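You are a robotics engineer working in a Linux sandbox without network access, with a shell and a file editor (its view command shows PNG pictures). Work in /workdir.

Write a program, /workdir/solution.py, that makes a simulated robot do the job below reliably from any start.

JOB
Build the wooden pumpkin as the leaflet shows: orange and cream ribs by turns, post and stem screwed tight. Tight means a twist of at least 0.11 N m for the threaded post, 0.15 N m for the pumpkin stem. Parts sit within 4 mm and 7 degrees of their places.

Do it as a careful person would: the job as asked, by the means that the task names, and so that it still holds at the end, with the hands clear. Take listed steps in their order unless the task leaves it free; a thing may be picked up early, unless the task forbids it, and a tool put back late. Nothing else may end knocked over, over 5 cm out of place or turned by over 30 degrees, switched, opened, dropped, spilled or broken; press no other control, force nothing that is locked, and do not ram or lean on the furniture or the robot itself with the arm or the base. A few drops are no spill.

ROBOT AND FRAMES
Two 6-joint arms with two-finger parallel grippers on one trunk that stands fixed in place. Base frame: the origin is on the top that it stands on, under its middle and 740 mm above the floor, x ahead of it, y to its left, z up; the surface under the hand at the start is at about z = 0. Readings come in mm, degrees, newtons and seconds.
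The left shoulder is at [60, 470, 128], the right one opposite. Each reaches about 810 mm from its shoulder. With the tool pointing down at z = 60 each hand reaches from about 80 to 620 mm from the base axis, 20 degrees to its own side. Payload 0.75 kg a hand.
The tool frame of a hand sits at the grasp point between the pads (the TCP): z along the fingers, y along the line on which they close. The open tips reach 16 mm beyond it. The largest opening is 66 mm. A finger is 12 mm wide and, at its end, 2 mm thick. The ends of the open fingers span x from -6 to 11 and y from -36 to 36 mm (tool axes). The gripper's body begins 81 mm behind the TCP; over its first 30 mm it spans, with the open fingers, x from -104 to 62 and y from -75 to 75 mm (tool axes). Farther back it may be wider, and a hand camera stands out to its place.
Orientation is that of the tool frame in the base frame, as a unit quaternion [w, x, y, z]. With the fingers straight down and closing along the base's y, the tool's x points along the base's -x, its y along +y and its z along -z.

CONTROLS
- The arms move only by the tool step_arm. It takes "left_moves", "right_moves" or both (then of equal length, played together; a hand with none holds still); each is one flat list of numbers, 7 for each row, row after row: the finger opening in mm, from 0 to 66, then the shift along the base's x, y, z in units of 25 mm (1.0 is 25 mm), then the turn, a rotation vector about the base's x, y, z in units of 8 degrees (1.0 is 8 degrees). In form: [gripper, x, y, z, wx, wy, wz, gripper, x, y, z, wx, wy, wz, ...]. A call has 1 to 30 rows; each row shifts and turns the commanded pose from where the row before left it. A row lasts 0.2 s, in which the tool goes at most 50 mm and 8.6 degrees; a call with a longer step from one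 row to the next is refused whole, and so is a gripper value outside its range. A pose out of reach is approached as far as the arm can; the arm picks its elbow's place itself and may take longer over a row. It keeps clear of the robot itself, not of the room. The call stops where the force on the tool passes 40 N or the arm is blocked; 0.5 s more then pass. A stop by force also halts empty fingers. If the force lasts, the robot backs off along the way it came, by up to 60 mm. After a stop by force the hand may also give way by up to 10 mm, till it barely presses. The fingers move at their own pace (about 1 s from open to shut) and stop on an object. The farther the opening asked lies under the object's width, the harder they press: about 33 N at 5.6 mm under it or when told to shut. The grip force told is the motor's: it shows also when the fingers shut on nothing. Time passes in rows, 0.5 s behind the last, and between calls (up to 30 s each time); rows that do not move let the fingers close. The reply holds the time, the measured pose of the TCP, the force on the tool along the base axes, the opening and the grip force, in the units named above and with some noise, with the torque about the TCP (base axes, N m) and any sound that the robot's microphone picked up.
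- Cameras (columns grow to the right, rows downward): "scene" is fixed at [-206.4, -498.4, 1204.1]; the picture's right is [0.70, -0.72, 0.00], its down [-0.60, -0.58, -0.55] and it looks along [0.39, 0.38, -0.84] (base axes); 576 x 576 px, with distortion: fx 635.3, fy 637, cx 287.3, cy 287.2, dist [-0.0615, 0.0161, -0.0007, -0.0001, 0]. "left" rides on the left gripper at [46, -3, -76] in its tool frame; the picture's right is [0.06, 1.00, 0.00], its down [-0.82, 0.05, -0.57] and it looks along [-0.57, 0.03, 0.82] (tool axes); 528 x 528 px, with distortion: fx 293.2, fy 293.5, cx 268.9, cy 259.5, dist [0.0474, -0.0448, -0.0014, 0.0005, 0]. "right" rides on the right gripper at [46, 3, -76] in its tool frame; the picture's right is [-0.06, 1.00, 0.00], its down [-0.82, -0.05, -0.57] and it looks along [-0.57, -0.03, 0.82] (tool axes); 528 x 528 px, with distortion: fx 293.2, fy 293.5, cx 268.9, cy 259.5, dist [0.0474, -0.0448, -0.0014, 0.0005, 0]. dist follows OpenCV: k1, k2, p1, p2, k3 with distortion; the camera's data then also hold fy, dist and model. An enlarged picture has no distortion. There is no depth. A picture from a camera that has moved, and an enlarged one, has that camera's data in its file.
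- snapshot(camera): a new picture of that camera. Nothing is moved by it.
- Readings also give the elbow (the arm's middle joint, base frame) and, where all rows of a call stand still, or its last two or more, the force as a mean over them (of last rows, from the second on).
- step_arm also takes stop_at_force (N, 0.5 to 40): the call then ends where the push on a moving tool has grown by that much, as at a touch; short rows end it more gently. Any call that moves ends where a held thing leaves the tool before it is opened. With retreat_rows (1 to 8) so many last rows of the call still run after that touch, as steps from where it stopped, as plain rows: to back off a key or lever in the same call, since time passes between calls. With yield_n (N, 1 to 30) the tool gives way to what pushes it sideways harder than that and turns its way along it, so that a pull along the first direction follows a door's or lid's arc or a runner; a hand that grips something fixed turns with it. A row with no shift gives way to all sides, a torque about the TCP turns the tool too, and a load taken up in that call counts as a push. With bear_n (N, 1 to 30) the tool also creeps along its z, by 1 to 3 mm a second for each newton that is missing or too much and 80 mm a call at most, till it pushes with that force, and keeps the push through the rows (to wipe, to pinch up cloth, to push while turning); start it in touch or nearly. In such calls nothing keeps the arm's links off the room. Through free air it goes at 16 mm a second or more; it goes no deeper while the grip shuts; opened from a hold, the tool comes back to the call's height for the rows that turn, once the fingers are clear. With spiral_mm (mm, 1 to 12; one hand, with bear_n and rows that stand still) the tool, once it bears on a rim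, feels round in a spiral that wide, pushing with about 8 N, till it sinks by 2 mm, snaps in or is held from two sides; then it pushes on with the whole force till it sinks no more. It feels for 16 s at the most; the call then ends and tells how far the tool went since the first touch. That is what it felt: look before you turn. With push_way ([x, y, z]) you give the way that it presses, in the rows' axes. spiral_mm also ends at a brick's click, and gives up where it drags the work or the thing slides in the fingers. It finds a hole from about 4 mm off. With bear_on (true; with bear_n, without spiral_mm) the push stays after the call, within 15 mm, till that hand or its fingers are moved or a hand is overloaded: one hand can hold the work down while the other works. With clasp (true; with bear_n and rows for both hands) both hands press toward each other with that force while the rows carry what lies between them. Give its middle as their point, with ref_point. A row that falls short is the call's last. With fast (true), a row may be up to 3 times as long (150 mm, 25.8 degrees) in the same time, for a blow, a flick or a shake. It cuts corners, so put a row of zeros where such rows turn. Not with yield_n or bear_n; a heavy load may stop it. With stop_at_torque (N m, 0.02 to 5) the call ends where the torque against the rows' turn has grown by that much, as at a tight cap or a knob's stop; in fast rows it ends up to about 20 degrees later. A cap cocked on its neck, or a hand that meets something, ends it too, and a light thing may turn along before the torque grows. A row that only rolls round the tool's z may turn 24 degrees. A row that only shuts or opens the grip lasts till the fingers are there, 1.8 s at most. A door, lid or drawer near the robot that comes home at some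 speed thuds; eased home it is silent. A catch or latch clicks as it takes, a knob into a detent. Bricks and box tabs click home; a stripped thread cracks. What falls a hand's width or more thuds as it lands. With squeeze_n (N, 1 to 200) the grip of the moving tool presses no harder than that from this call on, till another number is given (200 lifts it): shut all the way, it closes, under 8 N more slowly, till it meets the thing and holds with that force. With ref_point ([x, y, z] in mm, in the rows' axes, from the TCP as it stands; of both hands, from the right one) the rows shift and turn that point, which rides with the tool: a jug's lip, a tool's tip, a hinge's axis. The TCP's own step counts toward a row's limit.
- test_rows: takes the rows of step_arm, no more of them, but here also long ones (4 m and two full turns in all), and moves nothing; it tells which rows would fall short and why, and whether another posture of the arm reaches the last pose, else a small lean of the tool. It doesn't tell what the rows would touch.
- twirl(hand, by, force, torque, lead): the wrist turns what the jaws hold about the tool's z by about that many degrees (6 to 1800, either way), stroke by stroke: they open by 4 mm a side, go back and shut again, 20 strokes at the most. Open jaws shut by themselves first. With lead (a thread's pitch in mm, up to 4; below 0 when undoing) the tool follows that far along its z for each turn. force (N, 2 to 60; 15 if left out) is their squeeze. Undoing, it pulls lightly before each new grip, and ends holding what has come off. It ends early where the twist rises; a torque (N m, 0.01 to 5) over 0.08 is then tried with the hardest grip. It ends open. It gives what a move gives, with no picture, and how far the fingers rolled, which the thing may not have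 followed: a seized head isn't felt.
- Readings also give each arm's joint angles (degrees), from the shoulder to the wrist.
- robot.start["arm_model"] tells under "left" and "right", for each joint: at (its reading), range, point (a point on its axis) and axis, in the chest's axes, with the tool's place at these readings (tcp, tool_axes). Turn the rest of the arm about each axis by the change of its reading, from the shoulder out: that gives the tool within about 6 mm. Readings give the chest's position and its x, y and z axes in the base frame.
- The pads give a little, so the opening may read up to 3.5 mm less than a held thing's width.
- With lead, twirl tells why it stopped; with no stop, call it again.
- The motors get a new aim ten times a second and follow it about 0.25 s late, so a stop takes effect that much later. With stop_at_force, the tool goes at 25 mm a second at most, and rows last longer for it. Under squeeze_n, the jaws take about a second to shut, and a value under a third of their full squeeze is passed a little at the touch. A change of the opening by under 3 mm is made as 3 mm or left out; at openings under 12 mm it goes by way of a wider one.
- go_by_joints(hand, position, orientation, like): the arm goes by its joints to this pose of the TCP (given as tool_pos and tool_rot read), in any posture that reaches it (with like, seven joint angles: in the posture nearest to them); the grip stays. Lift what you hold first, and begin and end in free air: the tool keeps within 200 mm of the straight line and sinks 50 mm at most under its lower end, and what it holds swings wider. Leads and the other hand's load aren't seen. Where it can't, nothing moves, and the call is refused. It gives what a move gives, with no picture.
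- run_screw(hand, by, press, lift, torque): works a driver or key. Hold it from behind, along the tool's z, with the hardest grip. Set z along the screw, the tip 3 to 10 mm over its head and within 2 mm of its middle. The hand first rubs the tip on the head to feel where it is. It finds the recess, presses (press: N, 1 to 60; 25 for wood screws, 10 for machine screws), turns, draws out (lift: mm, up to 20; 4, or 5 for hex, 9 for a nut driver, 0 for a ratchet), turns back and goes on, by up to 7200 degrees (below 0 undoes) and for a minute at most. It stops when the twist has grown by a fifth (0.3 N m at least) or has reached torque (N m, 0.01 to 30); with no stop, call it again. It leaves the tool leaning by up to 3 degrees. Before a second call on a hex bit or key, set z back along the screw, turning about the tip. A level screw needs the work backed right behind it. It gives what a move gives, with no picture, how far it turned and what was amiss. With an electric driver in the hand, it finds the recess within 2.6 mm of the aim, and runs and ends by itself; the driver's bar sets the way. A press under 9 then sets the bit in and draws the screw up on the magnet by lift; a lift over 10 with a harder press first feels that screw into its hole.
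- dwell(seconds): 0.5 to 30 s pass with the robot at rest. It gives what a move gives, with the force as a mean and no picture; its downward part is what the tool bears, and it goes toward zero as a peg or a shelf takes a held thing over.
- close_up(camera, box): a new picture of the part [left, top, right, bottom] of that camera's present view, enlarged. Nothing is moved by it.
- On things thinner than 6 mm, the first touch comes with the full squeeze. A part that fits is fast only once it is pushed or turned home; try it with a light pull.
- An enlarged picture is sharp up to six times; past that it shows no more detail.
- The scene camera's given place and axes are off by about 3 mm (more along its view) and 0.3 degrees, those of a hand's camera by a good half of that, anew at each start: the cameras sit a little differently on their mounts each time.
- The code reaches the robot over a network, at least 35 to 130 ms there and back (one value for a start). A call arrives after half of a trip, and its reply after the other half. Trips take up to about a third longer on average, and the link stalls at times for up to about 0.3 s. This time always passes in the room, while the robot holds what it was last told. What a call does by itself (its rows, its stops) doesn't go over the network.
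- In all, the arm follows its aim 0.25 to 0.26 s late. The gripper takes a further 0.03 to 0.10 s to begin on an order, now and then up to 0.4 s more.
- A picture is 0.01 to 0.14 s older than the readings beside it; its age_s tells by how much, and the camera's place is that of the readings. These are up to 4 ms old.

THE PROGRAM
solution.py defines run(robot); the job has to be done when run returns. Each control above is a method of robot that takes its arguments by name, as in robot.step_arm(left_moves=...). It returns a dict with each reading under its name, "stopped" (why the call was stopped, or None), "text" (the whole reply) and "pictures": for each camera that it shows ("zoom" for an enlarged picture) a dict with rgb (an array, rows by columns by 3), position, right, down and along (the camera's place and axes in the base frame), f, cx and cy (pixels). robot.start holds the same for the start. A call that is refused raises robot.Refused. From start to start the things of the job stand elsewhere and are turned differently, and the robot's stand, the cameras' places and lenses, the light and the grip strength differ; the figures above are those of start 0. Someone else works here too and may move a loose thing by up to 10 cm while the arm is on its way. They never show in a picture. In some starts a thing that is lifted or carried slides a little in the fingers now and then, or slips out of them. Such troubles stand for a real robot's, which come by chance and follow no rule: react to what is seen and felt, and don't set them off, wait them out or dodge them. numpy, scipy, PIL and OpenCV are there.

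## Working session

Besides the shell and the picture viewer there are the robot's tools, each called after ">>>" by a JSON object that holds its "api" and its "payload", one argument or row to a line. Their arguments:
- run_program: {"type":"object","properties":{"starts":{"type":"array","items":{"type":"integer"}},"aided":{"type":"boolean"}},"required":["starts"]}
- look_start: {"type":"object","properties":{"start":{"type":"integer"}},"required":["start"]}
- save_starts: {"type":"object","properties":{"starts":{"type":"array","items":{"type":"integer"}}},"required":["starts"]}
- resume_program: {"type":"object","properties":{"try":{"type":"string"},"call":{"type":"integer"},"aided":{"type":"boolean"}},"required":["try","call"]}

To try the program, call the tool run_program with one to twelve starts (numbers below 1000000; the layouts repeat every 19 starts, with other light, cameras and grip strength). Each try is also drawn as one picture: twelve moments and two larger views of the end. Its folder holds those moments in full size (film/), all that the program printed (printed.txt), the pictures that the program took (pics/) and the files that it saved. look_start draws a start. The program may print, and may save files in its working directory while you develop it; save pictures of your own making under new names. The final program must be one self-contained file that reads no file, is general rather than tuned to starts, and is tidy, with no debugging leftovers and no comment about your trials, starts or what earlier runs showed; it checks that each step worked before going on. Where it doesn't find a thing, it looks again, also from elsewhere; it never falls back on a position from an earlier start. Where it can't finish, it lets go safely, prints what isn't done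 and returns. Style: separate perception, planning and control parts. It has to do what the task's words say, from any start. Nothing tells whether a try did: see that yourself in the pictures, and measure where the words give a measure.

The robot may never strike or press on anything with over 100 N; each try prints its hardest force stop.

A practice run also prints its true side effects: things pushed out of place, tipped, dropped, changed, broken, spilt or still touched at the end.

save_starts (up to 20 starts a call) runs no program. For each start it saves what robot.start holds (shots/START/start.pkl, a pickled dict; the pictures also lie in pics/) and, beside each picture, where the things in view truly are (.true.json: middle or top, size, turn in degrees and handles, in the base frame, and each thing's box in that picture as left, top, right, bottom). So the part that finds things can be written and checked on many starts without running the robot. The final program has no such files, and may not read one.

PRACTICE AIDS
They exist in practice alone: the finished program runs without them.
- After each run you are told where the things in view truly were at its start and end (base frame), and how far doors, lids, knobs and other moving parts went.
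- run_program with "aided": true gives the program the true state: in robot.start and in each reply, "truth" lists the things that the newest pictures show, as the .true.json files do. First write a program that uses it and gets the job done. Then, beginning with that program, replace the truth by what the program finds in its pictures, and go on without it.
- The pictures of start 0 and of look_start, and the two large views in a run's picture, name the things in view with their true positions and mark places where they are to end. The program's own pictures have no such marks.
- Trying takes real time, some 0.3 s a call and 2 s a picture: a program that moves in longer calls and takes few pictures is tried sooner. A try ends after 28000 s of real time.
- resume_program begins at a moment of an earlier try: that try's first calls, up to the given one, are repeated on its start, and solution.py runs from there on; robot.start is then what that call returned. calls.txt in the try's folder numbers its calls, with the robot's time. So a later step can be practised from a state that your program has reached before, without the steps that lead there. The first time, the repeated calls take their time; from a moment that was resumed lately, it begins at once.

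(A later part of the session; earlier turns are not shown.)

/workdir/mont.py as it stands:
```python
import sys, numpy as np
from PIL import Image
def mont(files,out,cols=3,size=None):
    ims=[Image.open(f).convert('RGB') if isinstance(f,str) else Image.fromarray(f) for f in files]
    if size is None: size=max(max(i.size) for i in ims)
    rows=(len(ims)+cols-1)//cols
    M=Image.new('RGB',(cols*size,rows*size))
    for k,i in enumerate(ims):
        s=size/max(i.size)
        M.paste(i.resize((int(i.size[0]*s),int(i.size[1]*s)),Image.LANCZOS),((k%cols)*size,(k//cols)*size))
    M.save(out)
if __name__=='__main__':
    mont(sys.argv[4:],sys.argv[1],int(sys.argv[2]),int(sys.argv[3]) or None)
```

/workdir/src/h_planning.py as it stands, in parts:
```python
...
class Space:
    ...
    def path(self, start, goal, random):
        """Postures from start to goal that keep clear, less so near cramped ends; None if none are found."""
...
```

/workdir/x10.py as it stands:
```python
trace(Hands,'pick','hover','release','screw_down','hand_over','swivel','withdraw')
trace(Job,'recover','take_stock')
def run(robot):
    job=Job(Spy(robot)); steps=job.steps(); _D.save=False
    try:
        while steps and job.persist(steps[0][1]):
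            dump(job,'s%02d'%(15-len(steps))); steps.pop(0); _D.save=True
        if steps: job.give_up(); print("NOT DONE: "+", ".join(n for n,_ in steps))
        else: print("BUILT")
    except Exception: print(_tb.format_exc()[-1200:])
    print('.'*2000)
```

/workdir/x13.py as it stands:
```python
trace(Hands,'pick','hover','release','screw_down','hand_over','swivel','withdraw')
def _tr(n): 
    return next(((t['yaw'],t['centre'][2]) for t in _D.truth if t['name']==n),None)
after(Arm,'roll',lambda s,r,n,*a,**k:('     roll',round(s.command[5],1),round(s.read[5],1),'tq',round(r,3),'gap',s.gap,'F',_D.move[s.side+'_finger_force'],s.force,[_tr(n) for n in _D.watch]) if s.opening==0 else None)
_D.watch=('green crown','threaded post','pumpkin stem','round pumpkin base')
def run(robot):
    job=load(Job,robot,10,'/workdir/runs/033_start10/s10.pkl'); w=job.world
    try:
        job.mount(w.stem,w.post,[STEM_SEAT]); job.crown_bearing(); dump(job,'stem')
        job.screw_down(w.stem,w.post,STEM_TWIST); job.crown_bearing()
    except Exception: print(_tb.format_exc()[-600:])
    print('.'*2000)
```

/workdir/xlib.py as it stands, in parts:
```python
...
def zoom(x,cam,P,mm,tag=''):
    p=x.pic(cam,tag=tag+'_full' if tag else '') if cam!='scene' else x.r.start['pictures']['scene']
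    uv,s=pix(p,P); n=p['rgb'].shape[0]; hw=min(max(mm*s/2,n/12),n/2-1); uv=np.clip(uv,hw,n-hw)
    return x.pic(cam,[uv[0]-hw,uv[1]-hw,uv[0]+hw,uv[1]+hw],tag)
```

```bash
cd /workdir && sed -i "s/print('.'\*2000)/print(('.'*70+'\\\\n')*0)/" x10.py x13.py; grep -E "roll|stroke|CROWN|TRUE|STOP" runs/036_start10/printed.txt | cut -c1-200 | awk 'NR>0' | grep -v TRUE | tail -32
```

```text
[171  1314s cpu   8]      roll -12.3 -12.4 tq 0.138 gap 23.0 F 25.1 [-4.  -9.3 -0.1] [(-14.0, 153.0), (61.0, 99.0), (54.0, 187.0), (-65.0, 19.0)]
[172  1315s cpu   8]      roll 7.7 7.5 tq 0.191 gap 23.0 F 25.2 [2.2 3.9 0.8] [(-14.0, 153.0), (61.0, 99.0), (34.0, 187.0), (-65.0, 19.0)]
[173  1316s cpu   8]      roll 11.7 11.6 tq 0.141 gap 23.0 F 24.9 [ 1.1  1.7 -0.2] [(-14.0, 153.0), (61.0, 99.0), (30.0, 187.0), (-65.0, 19.0)]
[174  1317s cpu   8]      roll 15.7 15.7 tq 0.16 gap 23.0 F 25.1 [1.9 4.4 0.3] [(-14.0, 153.0), (61.0, 99.0), (26.0, 187.0), (-65.0, 19.0)]
[175  1318s cpu   8]      roll 35.7 35.9 tq 0.12 gap 23.0 F 25.0 [4.5 9.9 5.4] [(-14.0, 153.0), (61.0, 99.0), (5.0, 187.0), (-65.0, 19.0)]
[176  1319s cpu   8]      roll 55.7 55.7 tq 0.181 gap 23.0 F 25.3 [ 0.  -0.1 -0.8] [(-14.0, 153.0), (61.0, 99.0), (-15.0, 187.0), (-65.0, 19.0)]
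[177  1320s cpu   8]      roll 75.7 75.6 tq 0.16 gap 23.0 F 24.8 [2.1 5.3 0.2] [(-14.0, 153.0), (61.0, 99.0), (-35.0, 186.0), (-65.0, 19.0)]
[178  1322s cpu   8]      roll 95.7 95.8 tq 0.171 gap 23.0 F 24.7 [4.6 9.5 4.2] [(-14.0, 153.0), (61.0, 99.0), (-55.0, 186.0), (-65.0, 19.0)]
[179  1323s cpu   8]      roll 115.7 115.8 tq 0.139 gap 23.0 F 24.9 [4.4 8.1 2.9] [(-14.0, 153.0), (61.0, 99.0), (-75.0, 186.0), (-65.0, 19.0)]
[180  1324s cpu   8]      roll 135.7 135.8 tq 0.15 gap 23.0 F 24.1 [0.4 1.2 0.9] [(-14.0, 153.0), (61.0, 99.0), (-95.0, 186.0), (-65.0, 19.0)]
[181  1325s cpu   8]      roll 155.7 155.8 tq 0.151 gap 23.0 F 25.1 [ 0.9  1.3 -0.4] [(-14.0, 153.0), (61.0, 99.0), (-115.0, 186.0), (-65.0, 19.0)]
[182  1326s cpu   8]      roll 160.0 159.9 tq 0.121 gap 23.0 F 25.0 [ 5.7 11.1  6.8] [(-14.0, 153.0), (61.0, 99.0), (-119.0, 186.0), (-65.0, 19.0)]
[182  1326s cpu   8]    stroke 0.08 friction 0.105 calls 20 gap 23.0
[194  1339s cpu   8]      roll -35.8 -35.8 tq 0.17 gap 22.6 F 25.3 [ 6.9 11.9  5. ] [(-14.0, 153.0), (62.0, 99.0), (-122.0, 186.0), (-65.0, 19.0)]
[195  1339s cpu   8]      roll -31.8 -31.6 tq 0.13 gap 22.6 F 24.6 [ 6.1 10.8  4.5] [(-14.0, 153.0), (62.0, 99.0), (-126.0, 186.0), (-65.0, 19.0)]
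[196  1341s cpu   8]      roll -11.8 -12.0 tq 0.15 gap 22.4 F 25.0 [ 2.5  2.7 -0.4] [(-14.0, 153.0), (62.0, 99.0), (-144.0, 186.0), (-65.0, 19.0)]
[197  1342s cpu   8]      roll 8.2 8.0 tq 0.17 gap 22.4 F 25.4 [ 2.8  3.3 -0.7] [(-14.0, 153.0), (62.0, 99.0), (-163.0, 186.0), (-65.0, 19.0)]
[198  1343s cpu   8]      roll 28.2 28.2 tq 0.12 gap 22.3 F 25.0 [-0.1 -3.8  0.3] [(-14.0, 153.0), (62.0, 99.0), (179.0, 186.0), (-65.0, 19.0)]
[199  1344s cpu   8]      roll 48.2 48.1 tq 0.13 gap 22.3 F 24.4 [ 2.2  5.4 -0.6] [(-14.0, 153.0), (62.0, 99.0), (159.0, 186.0), (-65.0, 19.0)]
[200  1345s cpu   8]      roll 68.2 67.9 tq 0.179 gap 22.3 F 24.6 [2.2 3.  0.7] [(-14.0, 153.0), (62.0, 99.0), (140.0, 186.0), (-65.0, 19.0)]
[201  1347s cpu   8]      roll 88.2 88.3 tq 0.159 gap 22.3 F 25.1 [3.3 4.  0.4] [(-14.0, 153.0), (62.0, 99.0), (120.0, 186.0), (-65.0, 19.0)]
[202  1348s cpu   8]      roll 108.2 107.8 tq 0.169 gap 22.3 F 24.6 [3.2 8.6 0.5] [(-14.0, 153.0), (62.0, 99.0), (100.0, 186.0), (-65.0, 19.0)]
[203  1349s cpu   8]      roll 128.2 127.9 tq 0.231 gap 22.3 F 25.0 [2.8 3.3 0.3] [(-14.0, 153.0), (62.0, 99.0), (82.0, 186.0), (-65.0, 19.0)]
[204  1350s cpu   8]      roll 132.2 131.8 tq 0.249 gap 22.3 F 24.9 [ 3.1  3.  -0.1] [(-15.0, 153.0), (62.0, 99.0), (80.0, 186.0), (-65.0, 19.0)]
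[205  1351s cpu   8]      roll 136.2 135.6 tq 0.302 gap 22.3 F 24.6 [ 4.2  6.7 -0.6] [(-15.0, 153.0), (62.0, 99.0), (77.0, 186.0), (-65.0, 19.0)]
[206  1351s cpu   8]      roll 140.2 139.7 tq 0.19 gap 22.3 F 26.0 [-0.9 -5.9 -3.8] [(-16.0, 153.0), (61.0, 99.0), (74.0, 186.0), (-65.0, 19.0)]
[207  1352s cpu   8]      roll 144.2 143.7 tq 0.33 gap 22.3 F 25.5 [4.3 7.8 2.1] [(-18.0, 153.0), (59.0, 99.0), (70.0, 186.0), (-66.0, 19.0)]
[207  1352s cpu   8]    stroke 0.171 friction 0.105 calls 14 gap 22.3
[217  1363s cpu   9]      roll -36.7 -37.0 tq 0.33 gap 22.3 F 25.5 [-1.8 -3.7  2.9] [(-18.0, 153.0), (59.0, 99.0), (69.0, 186.0), (-66.0, 19.0)]
[218  1364s cpu   9]      roll -32.7 -33.1 tq 0.34 gap 22.4 F 25.2 [-2.4 -4.7  2.9] [(-21.0, 153.0), (56.0, 99.0), (67.0, 186.0), (-66.0, 19.0)]
[218  1364s cpu   9]    stroke 0.23 friction 0.105 calls 2 gap 22.4
[225  1368s cpu  10]    CROWN -2.5
```

```bash
cd /workdir && cat > solution.py <<'EOF'
import numpy as np
from scipy.spatial.transform import Rotation
np.set_printoptions(linewidth=220, suppress=True, precision=2)
W=('green crown','threaded post','pumpkin stem','round pumpkin base')
def show(r):
    t=r.get('truth'); t=t['things'] if isinstance(t,dict) else (t or [])
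    w,x,y,z=r['right_tool_rot']; ax=Rotation.from_quat([x,y,z,w]).as_matrix()[:,2]
    print(r['right_joint angles'][-1],'tq',round(-ax@r['right_ft_torque'],3),r['right_ft_force'],r['right_opening'],r['right_finger_force'],r['right_tool_pos'],[(x['yaw'],*x['centre']) for n in W for x in t if x['name']==n],r.get('stopped'))
    return ax
def run(robot):
    ax=show(robot.start)
    robot.snapshot(camera='scene')
    for k in range(16):
        r=robot.step_arm(right_moves=[0,0,0,0,*(ax*0.5).tolist()]); show(r)
        r=robot.dwell(seconds=0.5); print('      dwell',round(-ax@r['right_ft_torque'],3))
    robot.close_up(camera='right',box=[150,200,400,450])
EOF
```

```text
(no output)
```

>>> {"api": "resume_program", "payload": {
  "try": "033_start10",
  "call": 1116,
  "aided": true
}}

```text
start 10: the program ran to its end; ended at 1393 s after 34 calls; force stops 0; side effects: rp stem is still touched; picture: runs/037_start10/film.png
truly, at the start (base frame, mm): round pumpkin base middle [249.0, -43.0, 19.0], turned -65.0 degrees; orange rib middle [366.0, 402.0, 78.0], turned -144.0 degrees; cream rib middle [418.0, 331.0, 78.0], turned -144.0 degrees; orange rib middle [392.0, 367.0, 78.0], turned -144.0 degrees; cream rib middle [477.0, -382.0, 78.0], turned 153.0 degrees; orange rib middle [497.0, -343.0, 78.0], turned 153.0 degrees; cream rib middle [444.0, 295.0, 78.0], turned -144.0 degrees; orange rib middle [458.0, -421.0, 78.0], turned 153.0 degrees; cream rib middle [438.0, -461.0, 78.0], turned 153.0 degrees; green crown middle [170.0, 175.0, 11.0], turned -90.0 degrees; wooden leaf middle [177.0, -318.0, 43.0], turned -143.0 degrees; wooden leaf middle [203.0, -353.0, 43.0], turned -143.0 degrees; threaded post middle [464.0, 256.0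, 81.0], turned 126.0 degrees; pumpkin stem middle [349.0, -212.0, 22.0], turned 97.0 degrees; long rib rack middle [412.0, 327.0, 11.0], turned -54.0 degrees; leaf block middle [209.0, -322.0, 11.0], turned -53.0 degrees
truly, at the end (base frame, mm): round pumpkin base middle [249.0, -43.0, 19.0], turned -65.0 degrees; orange rib middle [270.0, 17.0, 80.0], turned 70.0 degrees; cream rib middle [222.0, 15.0, 80.0], turned 116.0 degrees; orange rib middle [189.0, -21.0, 80.0], turned 160.0 degrees; cream rib middle [276.0, -100.0, 80.0], turned -65.0 degrees; orange rib middle [308.0, -66.0, 80.0], turned -20.0 degrees; cream rib middle [306.0, -16.0, 80.0], turned 25.0 degrees; orange rib middle [228.0, -102.0, 80.0], turned -110.0 degrees; cream rib middle [192.0, -69.0, 80.0], turned -155.0 degrees; green crown middle [249.0, -43.0, 153.0], turned -17.0 degrees; wooden leaf middle [177.0, -318.0, 43.0], turned -143.0 degrees; wooden leaf middle [203.0, -353.0, 43.0], turned -143.0 degrees; threaded post middle [249.0, -43.0, 99.0], turned 61.0 degrees; pumpkin stem middle [249.0, -42.0, 186.0], turned 53.0 degrees; leaf block middle [209.0, -322.0, 11.0], turned -53.0 degrees; long rib rack middle [412.0, 327.0, 11.0], turned -54.0 degrees
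-65.0, 249.0, -43.0, 19.0)] None
      dwell 0.169
0.5 tq 0.121 [-1.6, -5.2, 0.0] 22.4 24.6 [254.2, -48.3, 189.9] [(-14.0, 249.0, -43.0, 153.0), (62.0, 249.0, -43.0, 99.0), (72.0, 249.0, -43.0, 186.0), (-65.0, 249.0, -43.0, 19.0)] None
      dwell 0.151
4.3 tq 0.177 [-4.9, -10.7, -0.5] 22.3 25.0 [254.1, -48.3, 189.9] [(-15.0, 249.0, -43.0, 153.0), (62.0, 249.0, -43.0, 99.0), (68.0, 249.0, -43.0, 186.0), (-65.0, 249.0, -43.0, 19.0)] None
      dwell 0.158
8.4 tq 0.217 [-2.1, -5.5, 0.6] 22.4 24.1 [254.0, -48.2, 189.9] [(-15.0, 249.0, -43.0, 153.0), (62.0, 249.0, -43.0, 99.0), (64.0, 249.0, -43.0, 186.0), (-65.0, 249.0, -43.0, 19.0)] None
      dwell 0.178
12.6 tq 0.229 [-0.5, -5.6, -0.6] 22.4 24.9 [253.9, -48.1, 189.9] [(-15.0, 249.0, -43.0, 153.0), (61.0, 249.0, -43.0, 99.0), (60.0, 249.0, -43.0, 186.0), (-65.0, 249.0, -43.0, 19.0)] None
      dwell 0.17
16.4 tq 0.286 [-2.8, -10.1, 0.0] 22.4 24.8 [253.5, -48.3, 189.9] [(-15.0, 249.0, -43.0, 153.0), (61.0, 249.0, -43.0, 99.0), (57.0, 249.0, -43.0, 186.0), (-65.0, 249.0, -43.0, 19.0)] None
      dwell 0.206
20.3 tq 0.275 [-2.0, -5.6, -0.3] 22.4 24.9 [253.2, -48.3, 189.9] [(-16.0, 249.0, -43.0, 153.0), (61.0, 249.0, -43.0, 99.0), (55.0, 249.0, -43.0, 186.0), (-65.0, 249.0, -43.0, 19.0)] None
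      dwell 0.179
24.2 tq 0.316 [-1.3, -3.6, 0.2] 22.4 25.3 [252.7, -48.5, 190.0] [(-16.0, 249.0, -43.0, 153.0), (61.0, 249.0, -43.0, 99.0), (54.0, 249.0, -43.0, 186.0), (-65.0, 249.0, -43.0, 19.0)] None
      dwell 0.165
28.3 tq 0.117 [-3.0, -10.6, -0.4] 22.4 25.4 [252.2, -48.8, 190.1] [(-16.0, 249.0, -43.0, 153.0), (62.0, 249.0, -43.0, 99.0), (54.0, 249.0, -43.0, 186.0), (-65.0, 249.0, -43.0, 19.0)] None
      dwell 0.17
32.9 tq 0.17 [-2.5, -6.6, 0.4] 21.9 24.9 [251.0, -48.7, 190.2] [(-16.0, 249.0, -43.0, 153.0), (62.0, 249.0, -43.0, 99.0), (54.0, 249.0, -43.0, 186.0), (-65.0, 249.0, -43.0, 19.0)] None
      dwell 0.133
36.6 tq 0.208 [-3.2, -7.0, 1.0] 21.4 24.7 [250.3, -48.7, 190.2] [(-16.0, 249.0, -43.0, 153.0), (62.0, 249.0, -43.0, 99.0), (54.0, 249.0, -42.0, 186.0), (-65.0, 249.0, -43.0, 19.0)] None
      dwell 0.16
40.4 tq 0.288 [-3.5, -7.4, 0.9] 21.2 24.9 [249.8, -48.6, 190.3] [(-16.0, 249.0, -43.0, 153.0), (61.0, 249.0, -43.0, 99.0), (54.0, 249.0, -42.0, 186.0), (-65.0, 249.0, -43.0, 19.0)] None
      dwell 0.179
44.5 tq 0.208 [-6.2, -13.5, -0.1] 20.8 24.9 [248.8, -49.0, 190.5] [(-16.0, 249.0, -43.0, 153.0), (61.0, 249.0, -43.0, 99.0), (53.0, 249.0, -42.0, 186.0), (-65.0, 249.0, -43.0, 19.0)] None
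      dwell 0.23
```

```bash
cd /workdir && cut -c1-210 runs/037_start10/printed.txt | head -9; ls runs/037_start10/pics | tail -3; python3 mont.py m.png 2 528 runs/037_start10/pics/*zoom*.png 2>&1 | tail -1
```

```text
-19.9 tq 0.138 [-1.4, -7.1, 0.0] 22.4 25.4 [254.7, -48.7, 189.7] [(-14.0, 249.0, -43.0, 153.0), (62.0, 249.0, -43.0, 99.0), (92.0, 249.0, -43.0, 186.0), (-65.0, 249.0, -43.0, 19.0)] None
-15.5 tq 0.103 [0.1, -3.6, 0.1] 22.4 25.2 [254.3, -48.5, 189.7] [(-14.0, 249.0, -43.0, 153.0), (62.0, 249.0, -43.0, 99.0), (88.0, 249.0, -43.0, 186.0), (-65.0, 249.0, -43.0, 19.0)] None
      dwell 0.133
-11.7 tq 0.156 [0.6, -2.2, 1.6] 22.4 24.7 [254.3, -48.4, 189.7] [(-14.0, 249.0, -43.0, 153.0), (62.0, 249.0, -43.0, 99.0), (84.0, 249.0, -43.0, 186.0), (-65.0, 249.0, -43.0, 19.0)] None
      dwell 0.163
-7.7 tq 0.141 [-2.3, -8.0, -0.1] 22.4 25.0 [254.3, -48.6, 189.8] [(-14.0, 249.0, -43.0, 153.0), (62.0, 249.0, -43.0, 99.0), (80.0, 249.0, -43.0, 186.0), (-65.0, 249.0, -43.0, 19.0)] None
      dwell 0.16
-3.4 tq 0.136 [-4.4, -12.6, 0.2] 22.4 24.6 [254.3, -48.4, 189.9] [(-14.0, 249.0, -43.0, 153.0), (62.0, 249.0, -43.0, 99.0), (76.0, 249.0, -43.0, 186.0), (-65.0, 249.0, -43.0, 19.0)] None
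      dwell 0.169
1178_scene.png
1211_zoom.json
1211_zoom.png
```

View /workdir/runs/037_start10/pics/1211_zoom.png

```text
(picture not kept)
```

```bash
cd /workdir && for d in runs/*; do if [ -f $d/printed.txt ]; then n=$(grep -c "took" $d/printed.txt); if [ $n -gt 0 ]; then echo -n "$d: "; grep "took" $d/printed.txt | awk '{printf "%s ", $NF}' | cut -c1-70; echo; fi; fi; done; grep -l -E "twirl" runs/*/calls.txt; ls x*.py
```

```text
runs/029_start0: 33.0 

runs/029_start2: 33.4 

runs/029_start3: 20.1 

runs/030_start0: 32.8 33.3 33.3 32.7 33.2 32.7 33.1 33.3 32.9 32.8 

runs/030_start2: 32.9 33.0 33.3 33.0 33.3 33.0 32.9 33.1 32.5 32.6 

runs/030_start3: 19.8 20.5 19.7 19.7 20.4 19.8 20.5 20.1 19.9 20.0 19.9 20.2 19.8 

runs/030_start5: 20.8 21.3 20.9 21.3 20.7 21.5 21.1 20.6 21.1 21.2 20.9 21.3 21.0 

runs/032_start6: 23.7 24.3 23.9 24.0 23.9 24.6 24.1 24.0 24.1 23.3 23.4 24.0 23.8 

runs/033_start0: 33.0 32.9 33.1 33.4 32.4 33.0 32.8 32.7 32.9 33.0 32.8 

runs/033_start10: 25.0 25.1 25.0 24.8 25.5 25.1 25.0 24.6 25.1 25.1 25.1 24.9 

runs/033_start4: 24.8 24.5 25.2 24.6 24.5 25.2 24.8 25.3 25.7 24.8 25.5 24.7 24.9 25.1 

runs/033_start7: 30.0 29.7 29.7 29.8 29.7 29.7 30.1 29.6 30.0 29.6 30.4 

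runs/033_start8: 32.9 32.9 32.9 32.7 33.1 33.3 32.9 32.9 33.2 33.0 32.6 33.0 32.9 

runs/033_start9: 33.0 32.9 32.8 32.6 33.5 33.1 33.0 33.3 33.0 33.0 32.3 33.0 32.7 32.8 

runs/034_start7: 29.5 30.2 

runs/036_start10: 24.9 

runs/008_start1/calls.txt
runs/013_start1/calls.txt
x1.py
x10.py
x11.py
x12.py
x13.py
x2.py
x3.py
x4.py
x5.py
x6.py
x7.py
x8.py
x9.py
xlib.py
```

```bash
cd /workdir && grep -E "CROWN|TRUE green" runs/036_start10/printed.txt | cut -c1-120; python3 -c "
import cv2
im=cv2.imread('runs/036_start10/f0225_18.jpg'); cv2.imwrite('m.png',cv2.resize(im,None,fx=1.4,fy=1.4,interpolation=cv2.INTER_CUBIC))"; cat src/d_vision.py
```

```text
[  0     0s cpu   0]       TRUE green crown (250, -43, 153, -14, 0)
[ 48  1168s cpu   4]       TRUE green crown (249, -43, 153, -14, 0)
[ 56  1171s cpu   5]    CROWN 3.5
[ 82  1210s cpu   6]       TRUE green crown (250, -42, 153, -14, 0)
[ 84  1212s cpu   6]       TRUE green crown (249, -43, 153, -14, 0)
[ 96  1227s cpu   6]       TRUE green crown (249, -42, 153, -14, 0)
[ 99  1230s cpu   6]       TRUE green crown (249, -43, 153, -14, 0)
[109  1242s cpu   7]       TRUE green crown (249, -42, 153, -14, 0)
[110  1243s cpu   7]       TRUE green crown (249, -43, 153, -14, 0)
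[124  1260s cpu   7]       TRUE green crown (249, -42, 153, -14, 0)
[125  1261s cpu   7]       TRUE green crown (249, -43, 153, -14, 0)
[126  1262s cpu   7]       TRUE green crown (249, -42, 153, -14, 0)
[127  1263s cpu   7]       TRUE green crown (249, -43, 153, -14, 0)
[133  1271s cpu   7]       TRUE green crown (249, -42, 153, -14, 0)
[134  1272s cpu   7]       TRUE green crown (250, -42, 153, -14, 0)
[135  1273s cpu   7]       TRUE green crown (249, -42, 153, -14, 0)
[137  1275s cpu   7]       TRUE green crown (249, -43, 153, -14, 0)
[144  1284s cpu   7]       TRUE green crown (249, -42, 153, -14, 0)
[151  1292s cpu   7]       TRUE green crown (249, -43, 153, -14, 0)
[162  1304s cpu   8]       TRUE green crown (249, -42, 153, -14, 0)
[164  1307s cpu   8]       TRUE green crown (249, -43, 153, -14, 0)
[204  1350s cpu   8]       TRUE green crown (249, -43, 153, -15, 0)
[206  1351s cpu   8]       TRUE green crown (249, -44, 153, -16, 0)
[207  1352s cpu   8]       TRUE green crown (250, -44, 153, -18, 0)
[218  1364s cpu   9]       TRUE green crown (250, -44, 153, -21, 0)
[225  1368s cpu  10]    CROWN -2.5
# =====================================================================================
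# Perception: pictures, and fitting shapes to their edges
# =====================================================================================

class Frame:
    """A pose that rides on a parent frame."""

    def __init__(self, local, parent=None):
        self.local, self.parent = local, parent

    def world(self):
        return self.local if self.parent is None else self.parent.world() @ self.local

    def put(self, place):
        self.local = place if self.parent is None else inverse(self.parent.world()) @ place

    def attach(self, parent):
        place, self.parent = self.world(), parent
        self.put(place)

    def chain(self):
        return [self] + ([] if self.parent is None else self.parent.chain())


class Body:
    """A shape of one material on a frame."""

    def __init__(self, shape, frame, material=None):
        self.shape, self.frame, self.material = shape, frame, material

    def world(self):
        return self.frame.world()


def picture_pose(picture):
    return pose(squared_up(np.c_[picture["right"], picture["down"], picture["along"]]), picture["position"])


def sample(image, pixels):
    """The values of an image at any array of pixels."""
    count = pixels.size // 2
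    grid = np.zeros((count // 64 + 1, 64, 2), np.float32)
    grid.reshape(-1, 2)[:count] = pixels.reshape(-1, 2)
    values = cv2.remap(image, grid, None, cv2.INTER_LINEAR, borderMode=cv2.BORDER_REPLICATE)
    return values.reshape(-1, *image.shape[2:])[:count].reshape(pixels.shape[:-1] + image.shape[2:])


class View:
    """One picture, its lens, and the frame of the camera that took it."""
    GREY = np.array([0.13, -0.06])
    COLOURS = {"table": (0, 0, 0), "paper": (0.35, 0.14, -0.09), "pine": (0, 0.31, -0.36), "cream": (0, 0.25, -0.29),
               "walnut": (-0.35, 0.41, -0.35), "bark": (-0.5, 0.34, -0.42), "orange": (-0.4, 0.69, -0.71),
               "green": (-0.45, 0.03, -0.49)}

    def __init__(self, picture, frame, table_colour=None):
        self.rgb, self.frame = picture["rgb"], frame
        self.size = np.array(self.rgb.shape[1::-1])
        self.focal = np.array([picture["f"], picture.get("fy", picture["f"])], float)
        self.centre = np.array([picture["cx"], picture["cy"]], float)
        self.distortion = np.array(picture.get("dist", np.zeros(5)), float)
        logs = np.log(cv2.GaussianBlur(self.rgb.astype(np.float32), (0, 0), 0.6) + 10)
        red, green, blue = np.moveaxis(logs, -1, 0)
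        self.features = np.dstack([0.35 * red + 0.5 * green + 0.15 * blue, red - green, blue - green])
        self.table_colour = self.find_table_colour() if table_colour is None else table_colour
        self.masks = {}

    def find_table_colour(self):
        """Lightness, redness and blueness of the table top, against which all colours are judged."""
        pixels = self.project(np.mgrid[60:560:10, -560:560:10, 0:1].reshape(3, -1).T)
        colours = sample(self.features, pixels[self.contains(pixels)])
        coolness = colours[:, 2] - colours[:, 1]
        return np.median(colours[coolness >= np.percentile(coolness, 90) - 0.08], 0)

    def mask(self, material):
        """How much each pixel looks like this material, from 0 to 1."""
        if material not in self.masks:
            colour = np.array(self.COLOURS[material])
            hue, depth = unit(colour[1:] - self.GREY), length(colour[1:] - self.GREY)
            scales = np.array([[1 / 0.45, 0, 0], [0, *hue / (0.025 + 0.17 * depth)],
                               [0, *hue[::-1] * [-1, 1] / (0.027 + 0.05 * depth)]], np.float32)
            apart = (((self.features - (self.table_colour + colour).astype(np.float32)) @ scales.T) ** 2).sum(-1)
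            self.masks[material] = 1 / (1 + (apart / 5) ** 3)
        return self.masks[material]

    def eye(self):
        return self.frame.world()[:3, 3]

    def project(self, points, own=np.eye(4)):
        """The pixels of points given in the pose `own`."""
        seen = carry(inverse(self.frame.world()) @ own, points)
        flat = np.clip(seen[..., :2] / np.maximum(seen[..., 2:], 1e-3), -20, 20)
        if self.distortion.any():
            k1, k2, p1, p2, _ = self.distortion
            x, y = flat[..., 0], flat[..., 1]
            r2 = np.minimum(x * x + y * y, 1.7)
            flat = flat * (1 + r2 * (k1 + k2 * r2))[..., None] + np.stack(
                [2 * p1 * x * y + p2 * (r2 + 2 * x * x), p1 * (r2 + 2 * y * y) + 2 * p2 * x * y], -1)
        return flat * self.focal + self.centre

    def contains(self, pixels, border=3):
        return ((pixels >= border) & (pixels <= self.size - 1 - border)).all(-1)

    def scale(self, point):
        """Pixels to the millimetre at a point."""
        return self.focal[0] / max(carry(inverse(self.frame.world()), point)[2], 1.0)

    def covered(self, bodies=(), balls=()):
        """Which pixels show one of these bodies or balls (x, y, z, radius)."""
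        result = np.zeros(self.rgb.shape[:2], np.uint8)
        ahead = inverse(self.frame.world())
        for body in bodies:
            if carry(ahead @ body.world(), body.shape.middle)[2] > body.shape.radius / 2:
                for facet in itertools.chain(*(self.project(group, body.world()) for group in body.shape.facets)):
                    cv2.fillPoly(result, [np.round(facet).astype(np.int32)], 1)
        for *middle, radius in balls:
            if carry(ahead, middle)[2] > 1.2 * radius:
                cv2.circle(result, np.round(self.project(middle)).astype(int), round(radius * self.scale(middle)), 1, -1)
        return result > 0


class Blockers:
    """The bodies, and the balls (x, y, z, radius) of the arms, that may stand in a camera's way."""

    def __init__(self, bodies=(), balls=np.zeros((0, 4))):
        self.bodies, self.balls = bodies, balls

    def hide(self, points, eye, owner=None, margin=1.0):
        balls = self.balls[length(self.balls[:, :3] - eye) > self.balls[:, 3] + 4]
        middles, rays = balls[:, :3] - eye, points - eye
        along = np.clip(unit(rays) @ middles.T, 0, length(rays)[:, None])
        apart = (middles ** 2).sum(1) + along * (along - 2 * unit(rays) @ middles.T)
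        result = (apart < (balls[:, 3] + margin) ** 2).any(1)
        for body in self.bodies:
            shape, into = body.shape, inverse(body.world())
            grow = -0.6 if body is owner else margin
            starts = carry(into, points)
            ways = carry(into, eye) - starts
            ways = np.where(np.abs(ways) < 1e-6, 1e-6, ways)
            one, other = (shape.low - grow - starts) / ways, (shape.high + grow - starts) / ways
            enter = np.maximum(np.minimum(one, other).max(1), (0 if body is owner else 4 * margin) / length(ways))
            leave = np.minimum(np.maximum(one, other).min(1), 1)
            crossing = np.flatnonzero((enter < leave) & ~result)
            if len(crossing):
                steps = enter[crossing, None] + (leave - enter)[crossing, None] * np.linspace(0.02, 0.98, 24)
                inside = shape.distance(starts[crossing, None] + steps[..., None] * ways[crossing, None]) < grow
                result[crossing] = inside.any(1)
        return result


def edges_seen(shape, eye):
    """The edge points that face an eye, given in the shape's frame; the ways out across them; the outer ones."""
    toward = unit(eye - shape.points)
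    facing_a, facing_b = (shape.normal_a * toward).sum(1), (shape.normal_b * toward).sum(1)
    rim = shape.kinds >= Shape.HOLE
    outer = ~rim & ((facing_a > 0) != (facing_b > 0))
    crease = (shape.kinds == Shape.SHARP) & (np.minimum(facing_a, facing_b) > 0.2)
    index = np.flatnonzero((outer | crease | (rim & (facing_a > 0.15)))
                           & (np.abs((shape.directions * toward).sum(1)) < 0.97))
    outward = shape.normal_b[index] + shape.normal_a[index] * ~rim[index, None]
    across = unit(np.cross(shape.directions[index], toward[index]))
    return index, across * np.where((across * outward).sum(1) < 0, -1, 1)[:, None], outer[index]


class Contour:
    """The edge points of a body that one view should show, and where the picture has them."""
    STEP = 0.5

    def __init__(self, body, view, blockers):
        self.body, self.view = body, view
        shape, own = body.shape, body.world()
        index, across, outer = edges_seen(shape, carry(inverse(own), view.eye()))
        lifted = shape.points[index] + 1.5 * (shape.kinds[index, None] >= Shape.HOLE) * shape.normal_a[index]
        shown = view.contains(view.project(shape.points[index], own))
        shown[shown] = ~blockers.hide(carry(own, lifted[shown]), view.eye(), owner=body)
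        self.index, self.across, self.outer = index[shown], across[shown], outer[shown]
        self.points, self.directions = shape.points[self.index], shape.directions[self.index]
        self.dark, self.rim = shape.kinds[self.index] == Shape.HOLE, shape.kinds[self.index] >= Shape.HOLE
        self.scale = view.scale(carry(own, shape.middle))

    def match(self, millimetres):
        """Look across each edge point, this far to either side, for the edge in the picture."""
        view, own = self.view, self.body.world()
        self.reach = reach = np.clip(millimetres * self.scale, 2, 40)
        pixels = view.project(self.points, own)
        ways = unit(view.project(self.points + 0.2 * self.directions, own) - pixels)
        normals = np.c_[ways[:, 1], -ways[:, 0]]
        normals *= np.sign(((view.project(self.points + 0.2 * self.across, own) - pixels) * normals).sum(1))[:, None]
        offsets = np.arange(-np.ceil(reach) - 2.5, np.ceil(reach) + 2.6, self.STEP)
        lines = pixels[:, None] + offsets[:, None] * normals[:, None]
        profile = sum(sample(view.features, lines + side * ways[:, None]) for side in (-1.2, 0, 1.2)) / 3
        step = profile[:, 7:-3] - profile[:, 3:-7]
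        contrast = np.where(self.dark[:, None], np.maximum(step[..., 0], 0), length(step * [1.0, 2.5, 1.5]))
        score = contrast / (contrast + 0.15)
        if self.body.material:
            likeness = sample(view.mask(self.body.material), lines)
            inside, outside = likeness[:, 1:-9], likeness[:, 9:-1]
            score *= np.where(self.rim[:, None], 0.4 + 0.6 * outside,
                              (0.3 + 0.7 * inside) * np.where(self.outer[:, None], 1 - 0.3 * outside, 0.7))
        offsets = offsets[5:-5]
        peak = np.zeros(contrast.shape, bool)
        peak[:, 1:-1] = (contrast[:, 1:-1] >= contrast[:, :-2]) & (contrast[:, 1:-1] > contrast[:, 2:])
        score *= peak & (contrast > 0.05)
        rows, best = np.arange(len(pixels)), np.argmax(score * np.exp(-0.7 * (offsets / reach) ** 2), 1)
        left, middle, right = (contrast[rows, np.clip(best + k, 0, len(offsets) - 1)] for k in (-1, 0, 1))
        nudge = np.clip(0.5 * (left - right) / np.minimum(left - 2 * middle + right, -1e-6), -0.5, 0.5)
        self.normals, self.strength = normals, score[rows, best]
        self.found = pixels + normals * (offsets[best] + self.STEP * nudge)[:, None]

    def misses(self):
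        return ((self.found - self.view.project(self.points, self.body.world())) * self.normals).sum(1)

    def hits(self):
        return (np.abs(self.misses()) < max(1.3, 0.5 * self.scale)) & (self.strength > 0.12)

    def slopes(self, frames):
        """How the edge points move across their edges, in pixels, as each of the frames shifts and turns."""
        camera, places = self.view.frame.world(), carry(self.body.world(), self.points)
        seen = carry(inverse(camera), places)
        scaled = self.normals * self.view.focal / seen[:, 2:]
        pull = np.c_[scaled, -(scaled * seen[:, :2]).sum(1) / seen[:, 2]] @ camera[:3, :3].T
        result = np.zeros((len(places), len(frames), 6))
        for k, frame in enumerate(frames):
            sign = (frame in self.body.frame.chain()) - (frame in self.view.frame.chain())
            if sign:
                own = frame.world()
                result[:, k] = sign * TWIST_UNITS * np.c_[pull @ own[:3, :3],
                                                          np.cross(places - own[:3, 3], pull) @ own[:3, :3]]
        return result.reshape(len(places), -1)


class Fit:
    """Moves frames till the bodies' edges lie on the edges in all the views.

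    `slacks` tells for each frame that may move how far off it may be, in mm and degrees of its own axes.
    `reach` is how many mm off the edges may be at first.
    """

    def __init__(self, views, bodies, slacks, blockers, reach=6.0):
        self.frames, self.starts = list(slacks), [frame.local for frame in slacks]
        self.changes = np.zeros((len(slacks), 6))
        self.prior = 1 / np.maximum(np.concatenate(list(slacks.values())), 1e-3) ** 2
        reaches = [0.8, 0.8]
        while reaches[0] < reach:
            reaches.insert(0, 1.5 * reaches[0])
        for count, reach in enumerate(reaches):
            if count % 3 == 0:
                contours = [Contour(body, view, blockers) for view in views for body in bodies]
                self.contours = [contour for contour in contours if len(contour.points)]
            for contour in self.contours:
                contour.match(reach)
            for share in (1.5, 1.0, 0.7):
                self._improve(share)

    def _improve(self, share):
        matrix, vector = np.diag(self.prior), -self.prior * self.changes.ravel()
        for contour in self.contours:
            misses, slopes, limit = contour.misses(), contour.slopes(self.frames), share * contour.reach
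            weights = 2 * contour.strength * np.maximum(1 - (misses / limit) ** 2, 0) ** 2 / max(1.0, limit / 2) ** 2
            matrix += slopes.T @ (weights[:, None] * slopes)
            vector += slopes.T @ (weights * misses)
        self.information = matrix
        self.changes += np.linalg.solve(matrix, vector).reshape(-1, 6)
        for frame, start, change in zip(self.frames, self.starts, self.changes):
            frame.local = start @ from_twist(change)

    def undo(self):
        for frame, start in zip(self.frames, self.starts):
            frame.local = start

    def doubt(self, body, point, other):
        """How unsure the level offset is between a point of one body and another body, in mm."""
        place, slopes = carry(body.world(), point), []
        for frame in self.frames:
            sign, own = (frame in body.frame.chain()) - (frame in other.frame.chain()), frame.world()
            slopes.append(sign * TWIST_UNITS * np.c_[own[:3, :3], np.cross(own[:3, :3].T, place - own[:3, 3]).T])
        level = np.concatenate(slopes, 1)[:2]
        return np.sqrt(np.linalg.eigvalsh(level @ np.linalg.solve(self.information, level.T)).max())

    def support(self, *bodies, view=None, rims=False):
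        """The share of some bodies' outlines, or of their holes' rims, that lies on an edge; few points count less."""
        hits = np.concatenate([np.zeros(8)] + [c.hits()[c.rim if rims else c.outer] for c in self.contours
                                               if c.body in bodies and view in (None, c.view)])
        return hits.mean()
```

View /workdir/m.png

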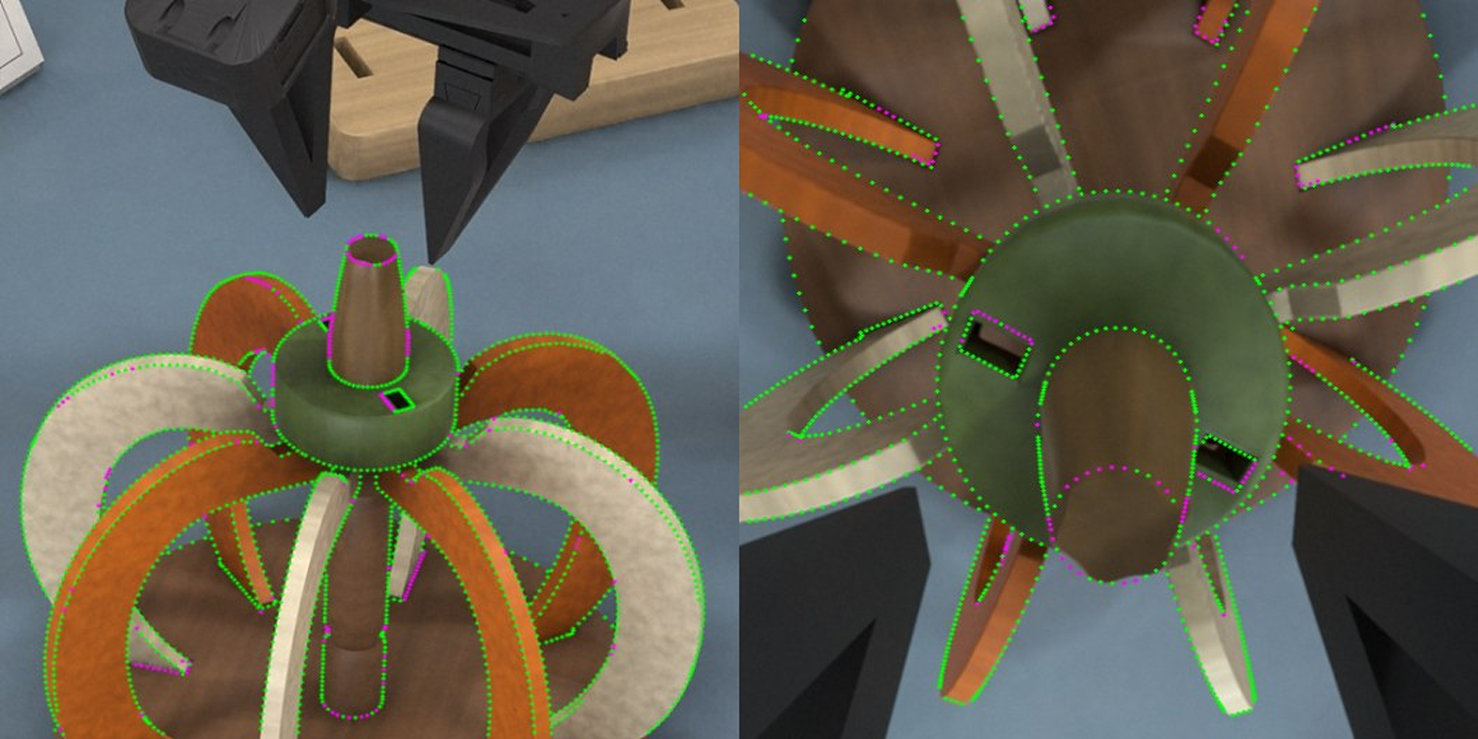

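```bash
cd /workdir && ls runs/036_start10/pics | tail -6; python3 -c "
import cv2,glob,numpy as np
fs=sorted(glob.glob('runs/036_start10/pics/*zoom.png'))
im=cv2.imread(fs[-1]); print(fs[-1],im.shape)
a=im[205:290,140:225]; b=im[290:375,305:390]
o=np.hstack([cv2.resize(x,None,fx=8,fy=8,interpolation=cv2.INTER_CUBIC) for x in (a,b)])
cv2.imwrite('m.png',np.clip(o.astype(float)*1.8,0,255).astype(np.uint8))"
```

```text
994_zoom.json
994_zoom.png
995_zoom.json
995_zoom.png
996_zoom.json
996_zoom.png
runs/036_start10/pics/996_zoom.png (528, 528, 3)
```

View /workdir/m.png

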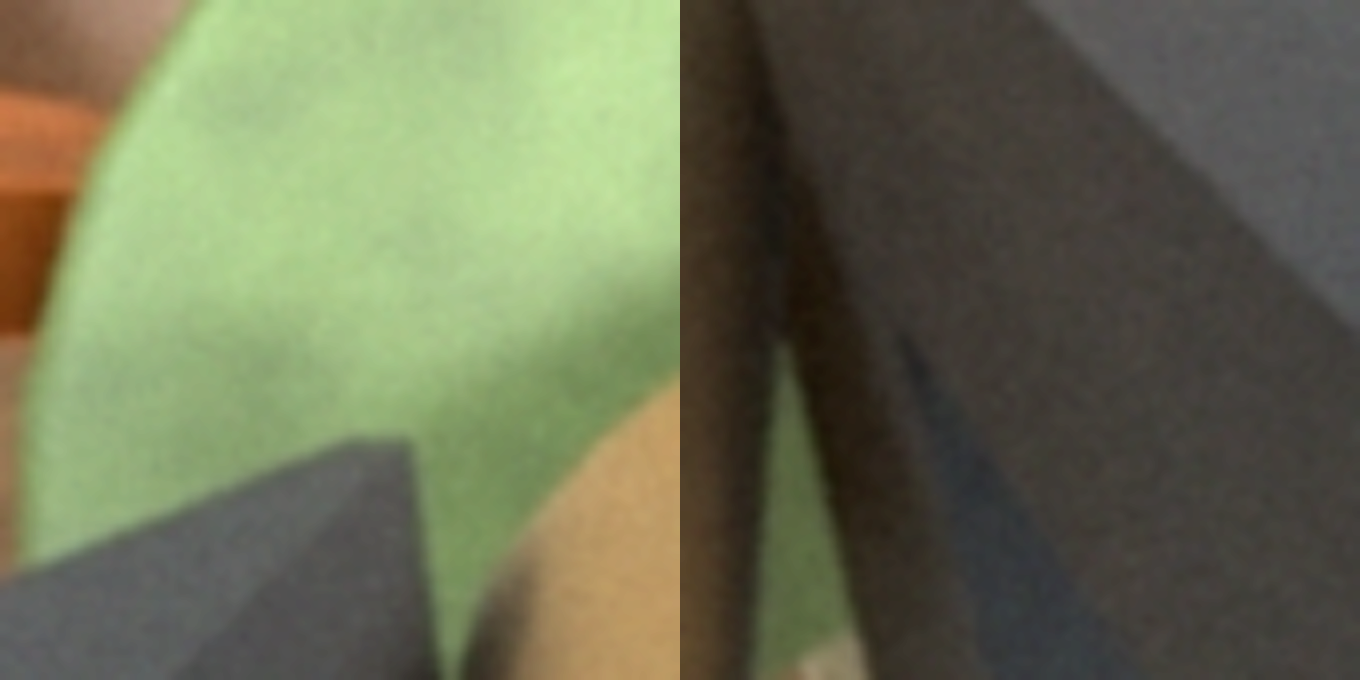

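```bash
cd /workdir && python3 -c "
import cv2,glob,numpy as np,os
fs=sorted(glob.glob('runs/036_start10/pics/*zoom.png'),key=lambda f:int(os.path.basename(f).split('_')[0]))
im=cv2.imread(fs[-1]); print(fs[-1],im.shape)
a=im[215:275,155:215]; b=im[300:360,320:380]
o=np.hstack([cv2.resize(x,None,fx=8,fy=8,interpolation=cv2.INTER_CUBIC) for x in (a,b)])
cv2.imwrite('m.png',np.clip(o.astype(float)*1.8,0,255).astype(np.uint8))"; grep -h '"wooden leaf"' -A12 shots/0/pics/*scene.true.json | head -30 | tr -d '\n ' | cut -c1-400
```

```text
runs/036_start10/pics/1189_zoom.png (528, 528, 3)
{"time_s":0.0,"things":[{"name":"roundpumpkinbase","centre":[248.0,-5.0,19.0],"size":[195.0,195.0,38.0],"yaw":-89.0,"tilt":0,"foot_top_z":[0.0,38.0],"box":[230,292,314,377]},{"name":"orangerib","centre":[401.0,407.0,78.0],"size":[100.0,6.0,144.0],"yaw":-145.0,"tilt":0,"foot_top_z":[6.0,150.0],"box":[191,140,203,199]},{"name":"creamrib","centre":[452.0,335.0,78.0],"size":[100.0,6.0,144.0],"yaw":-14
```

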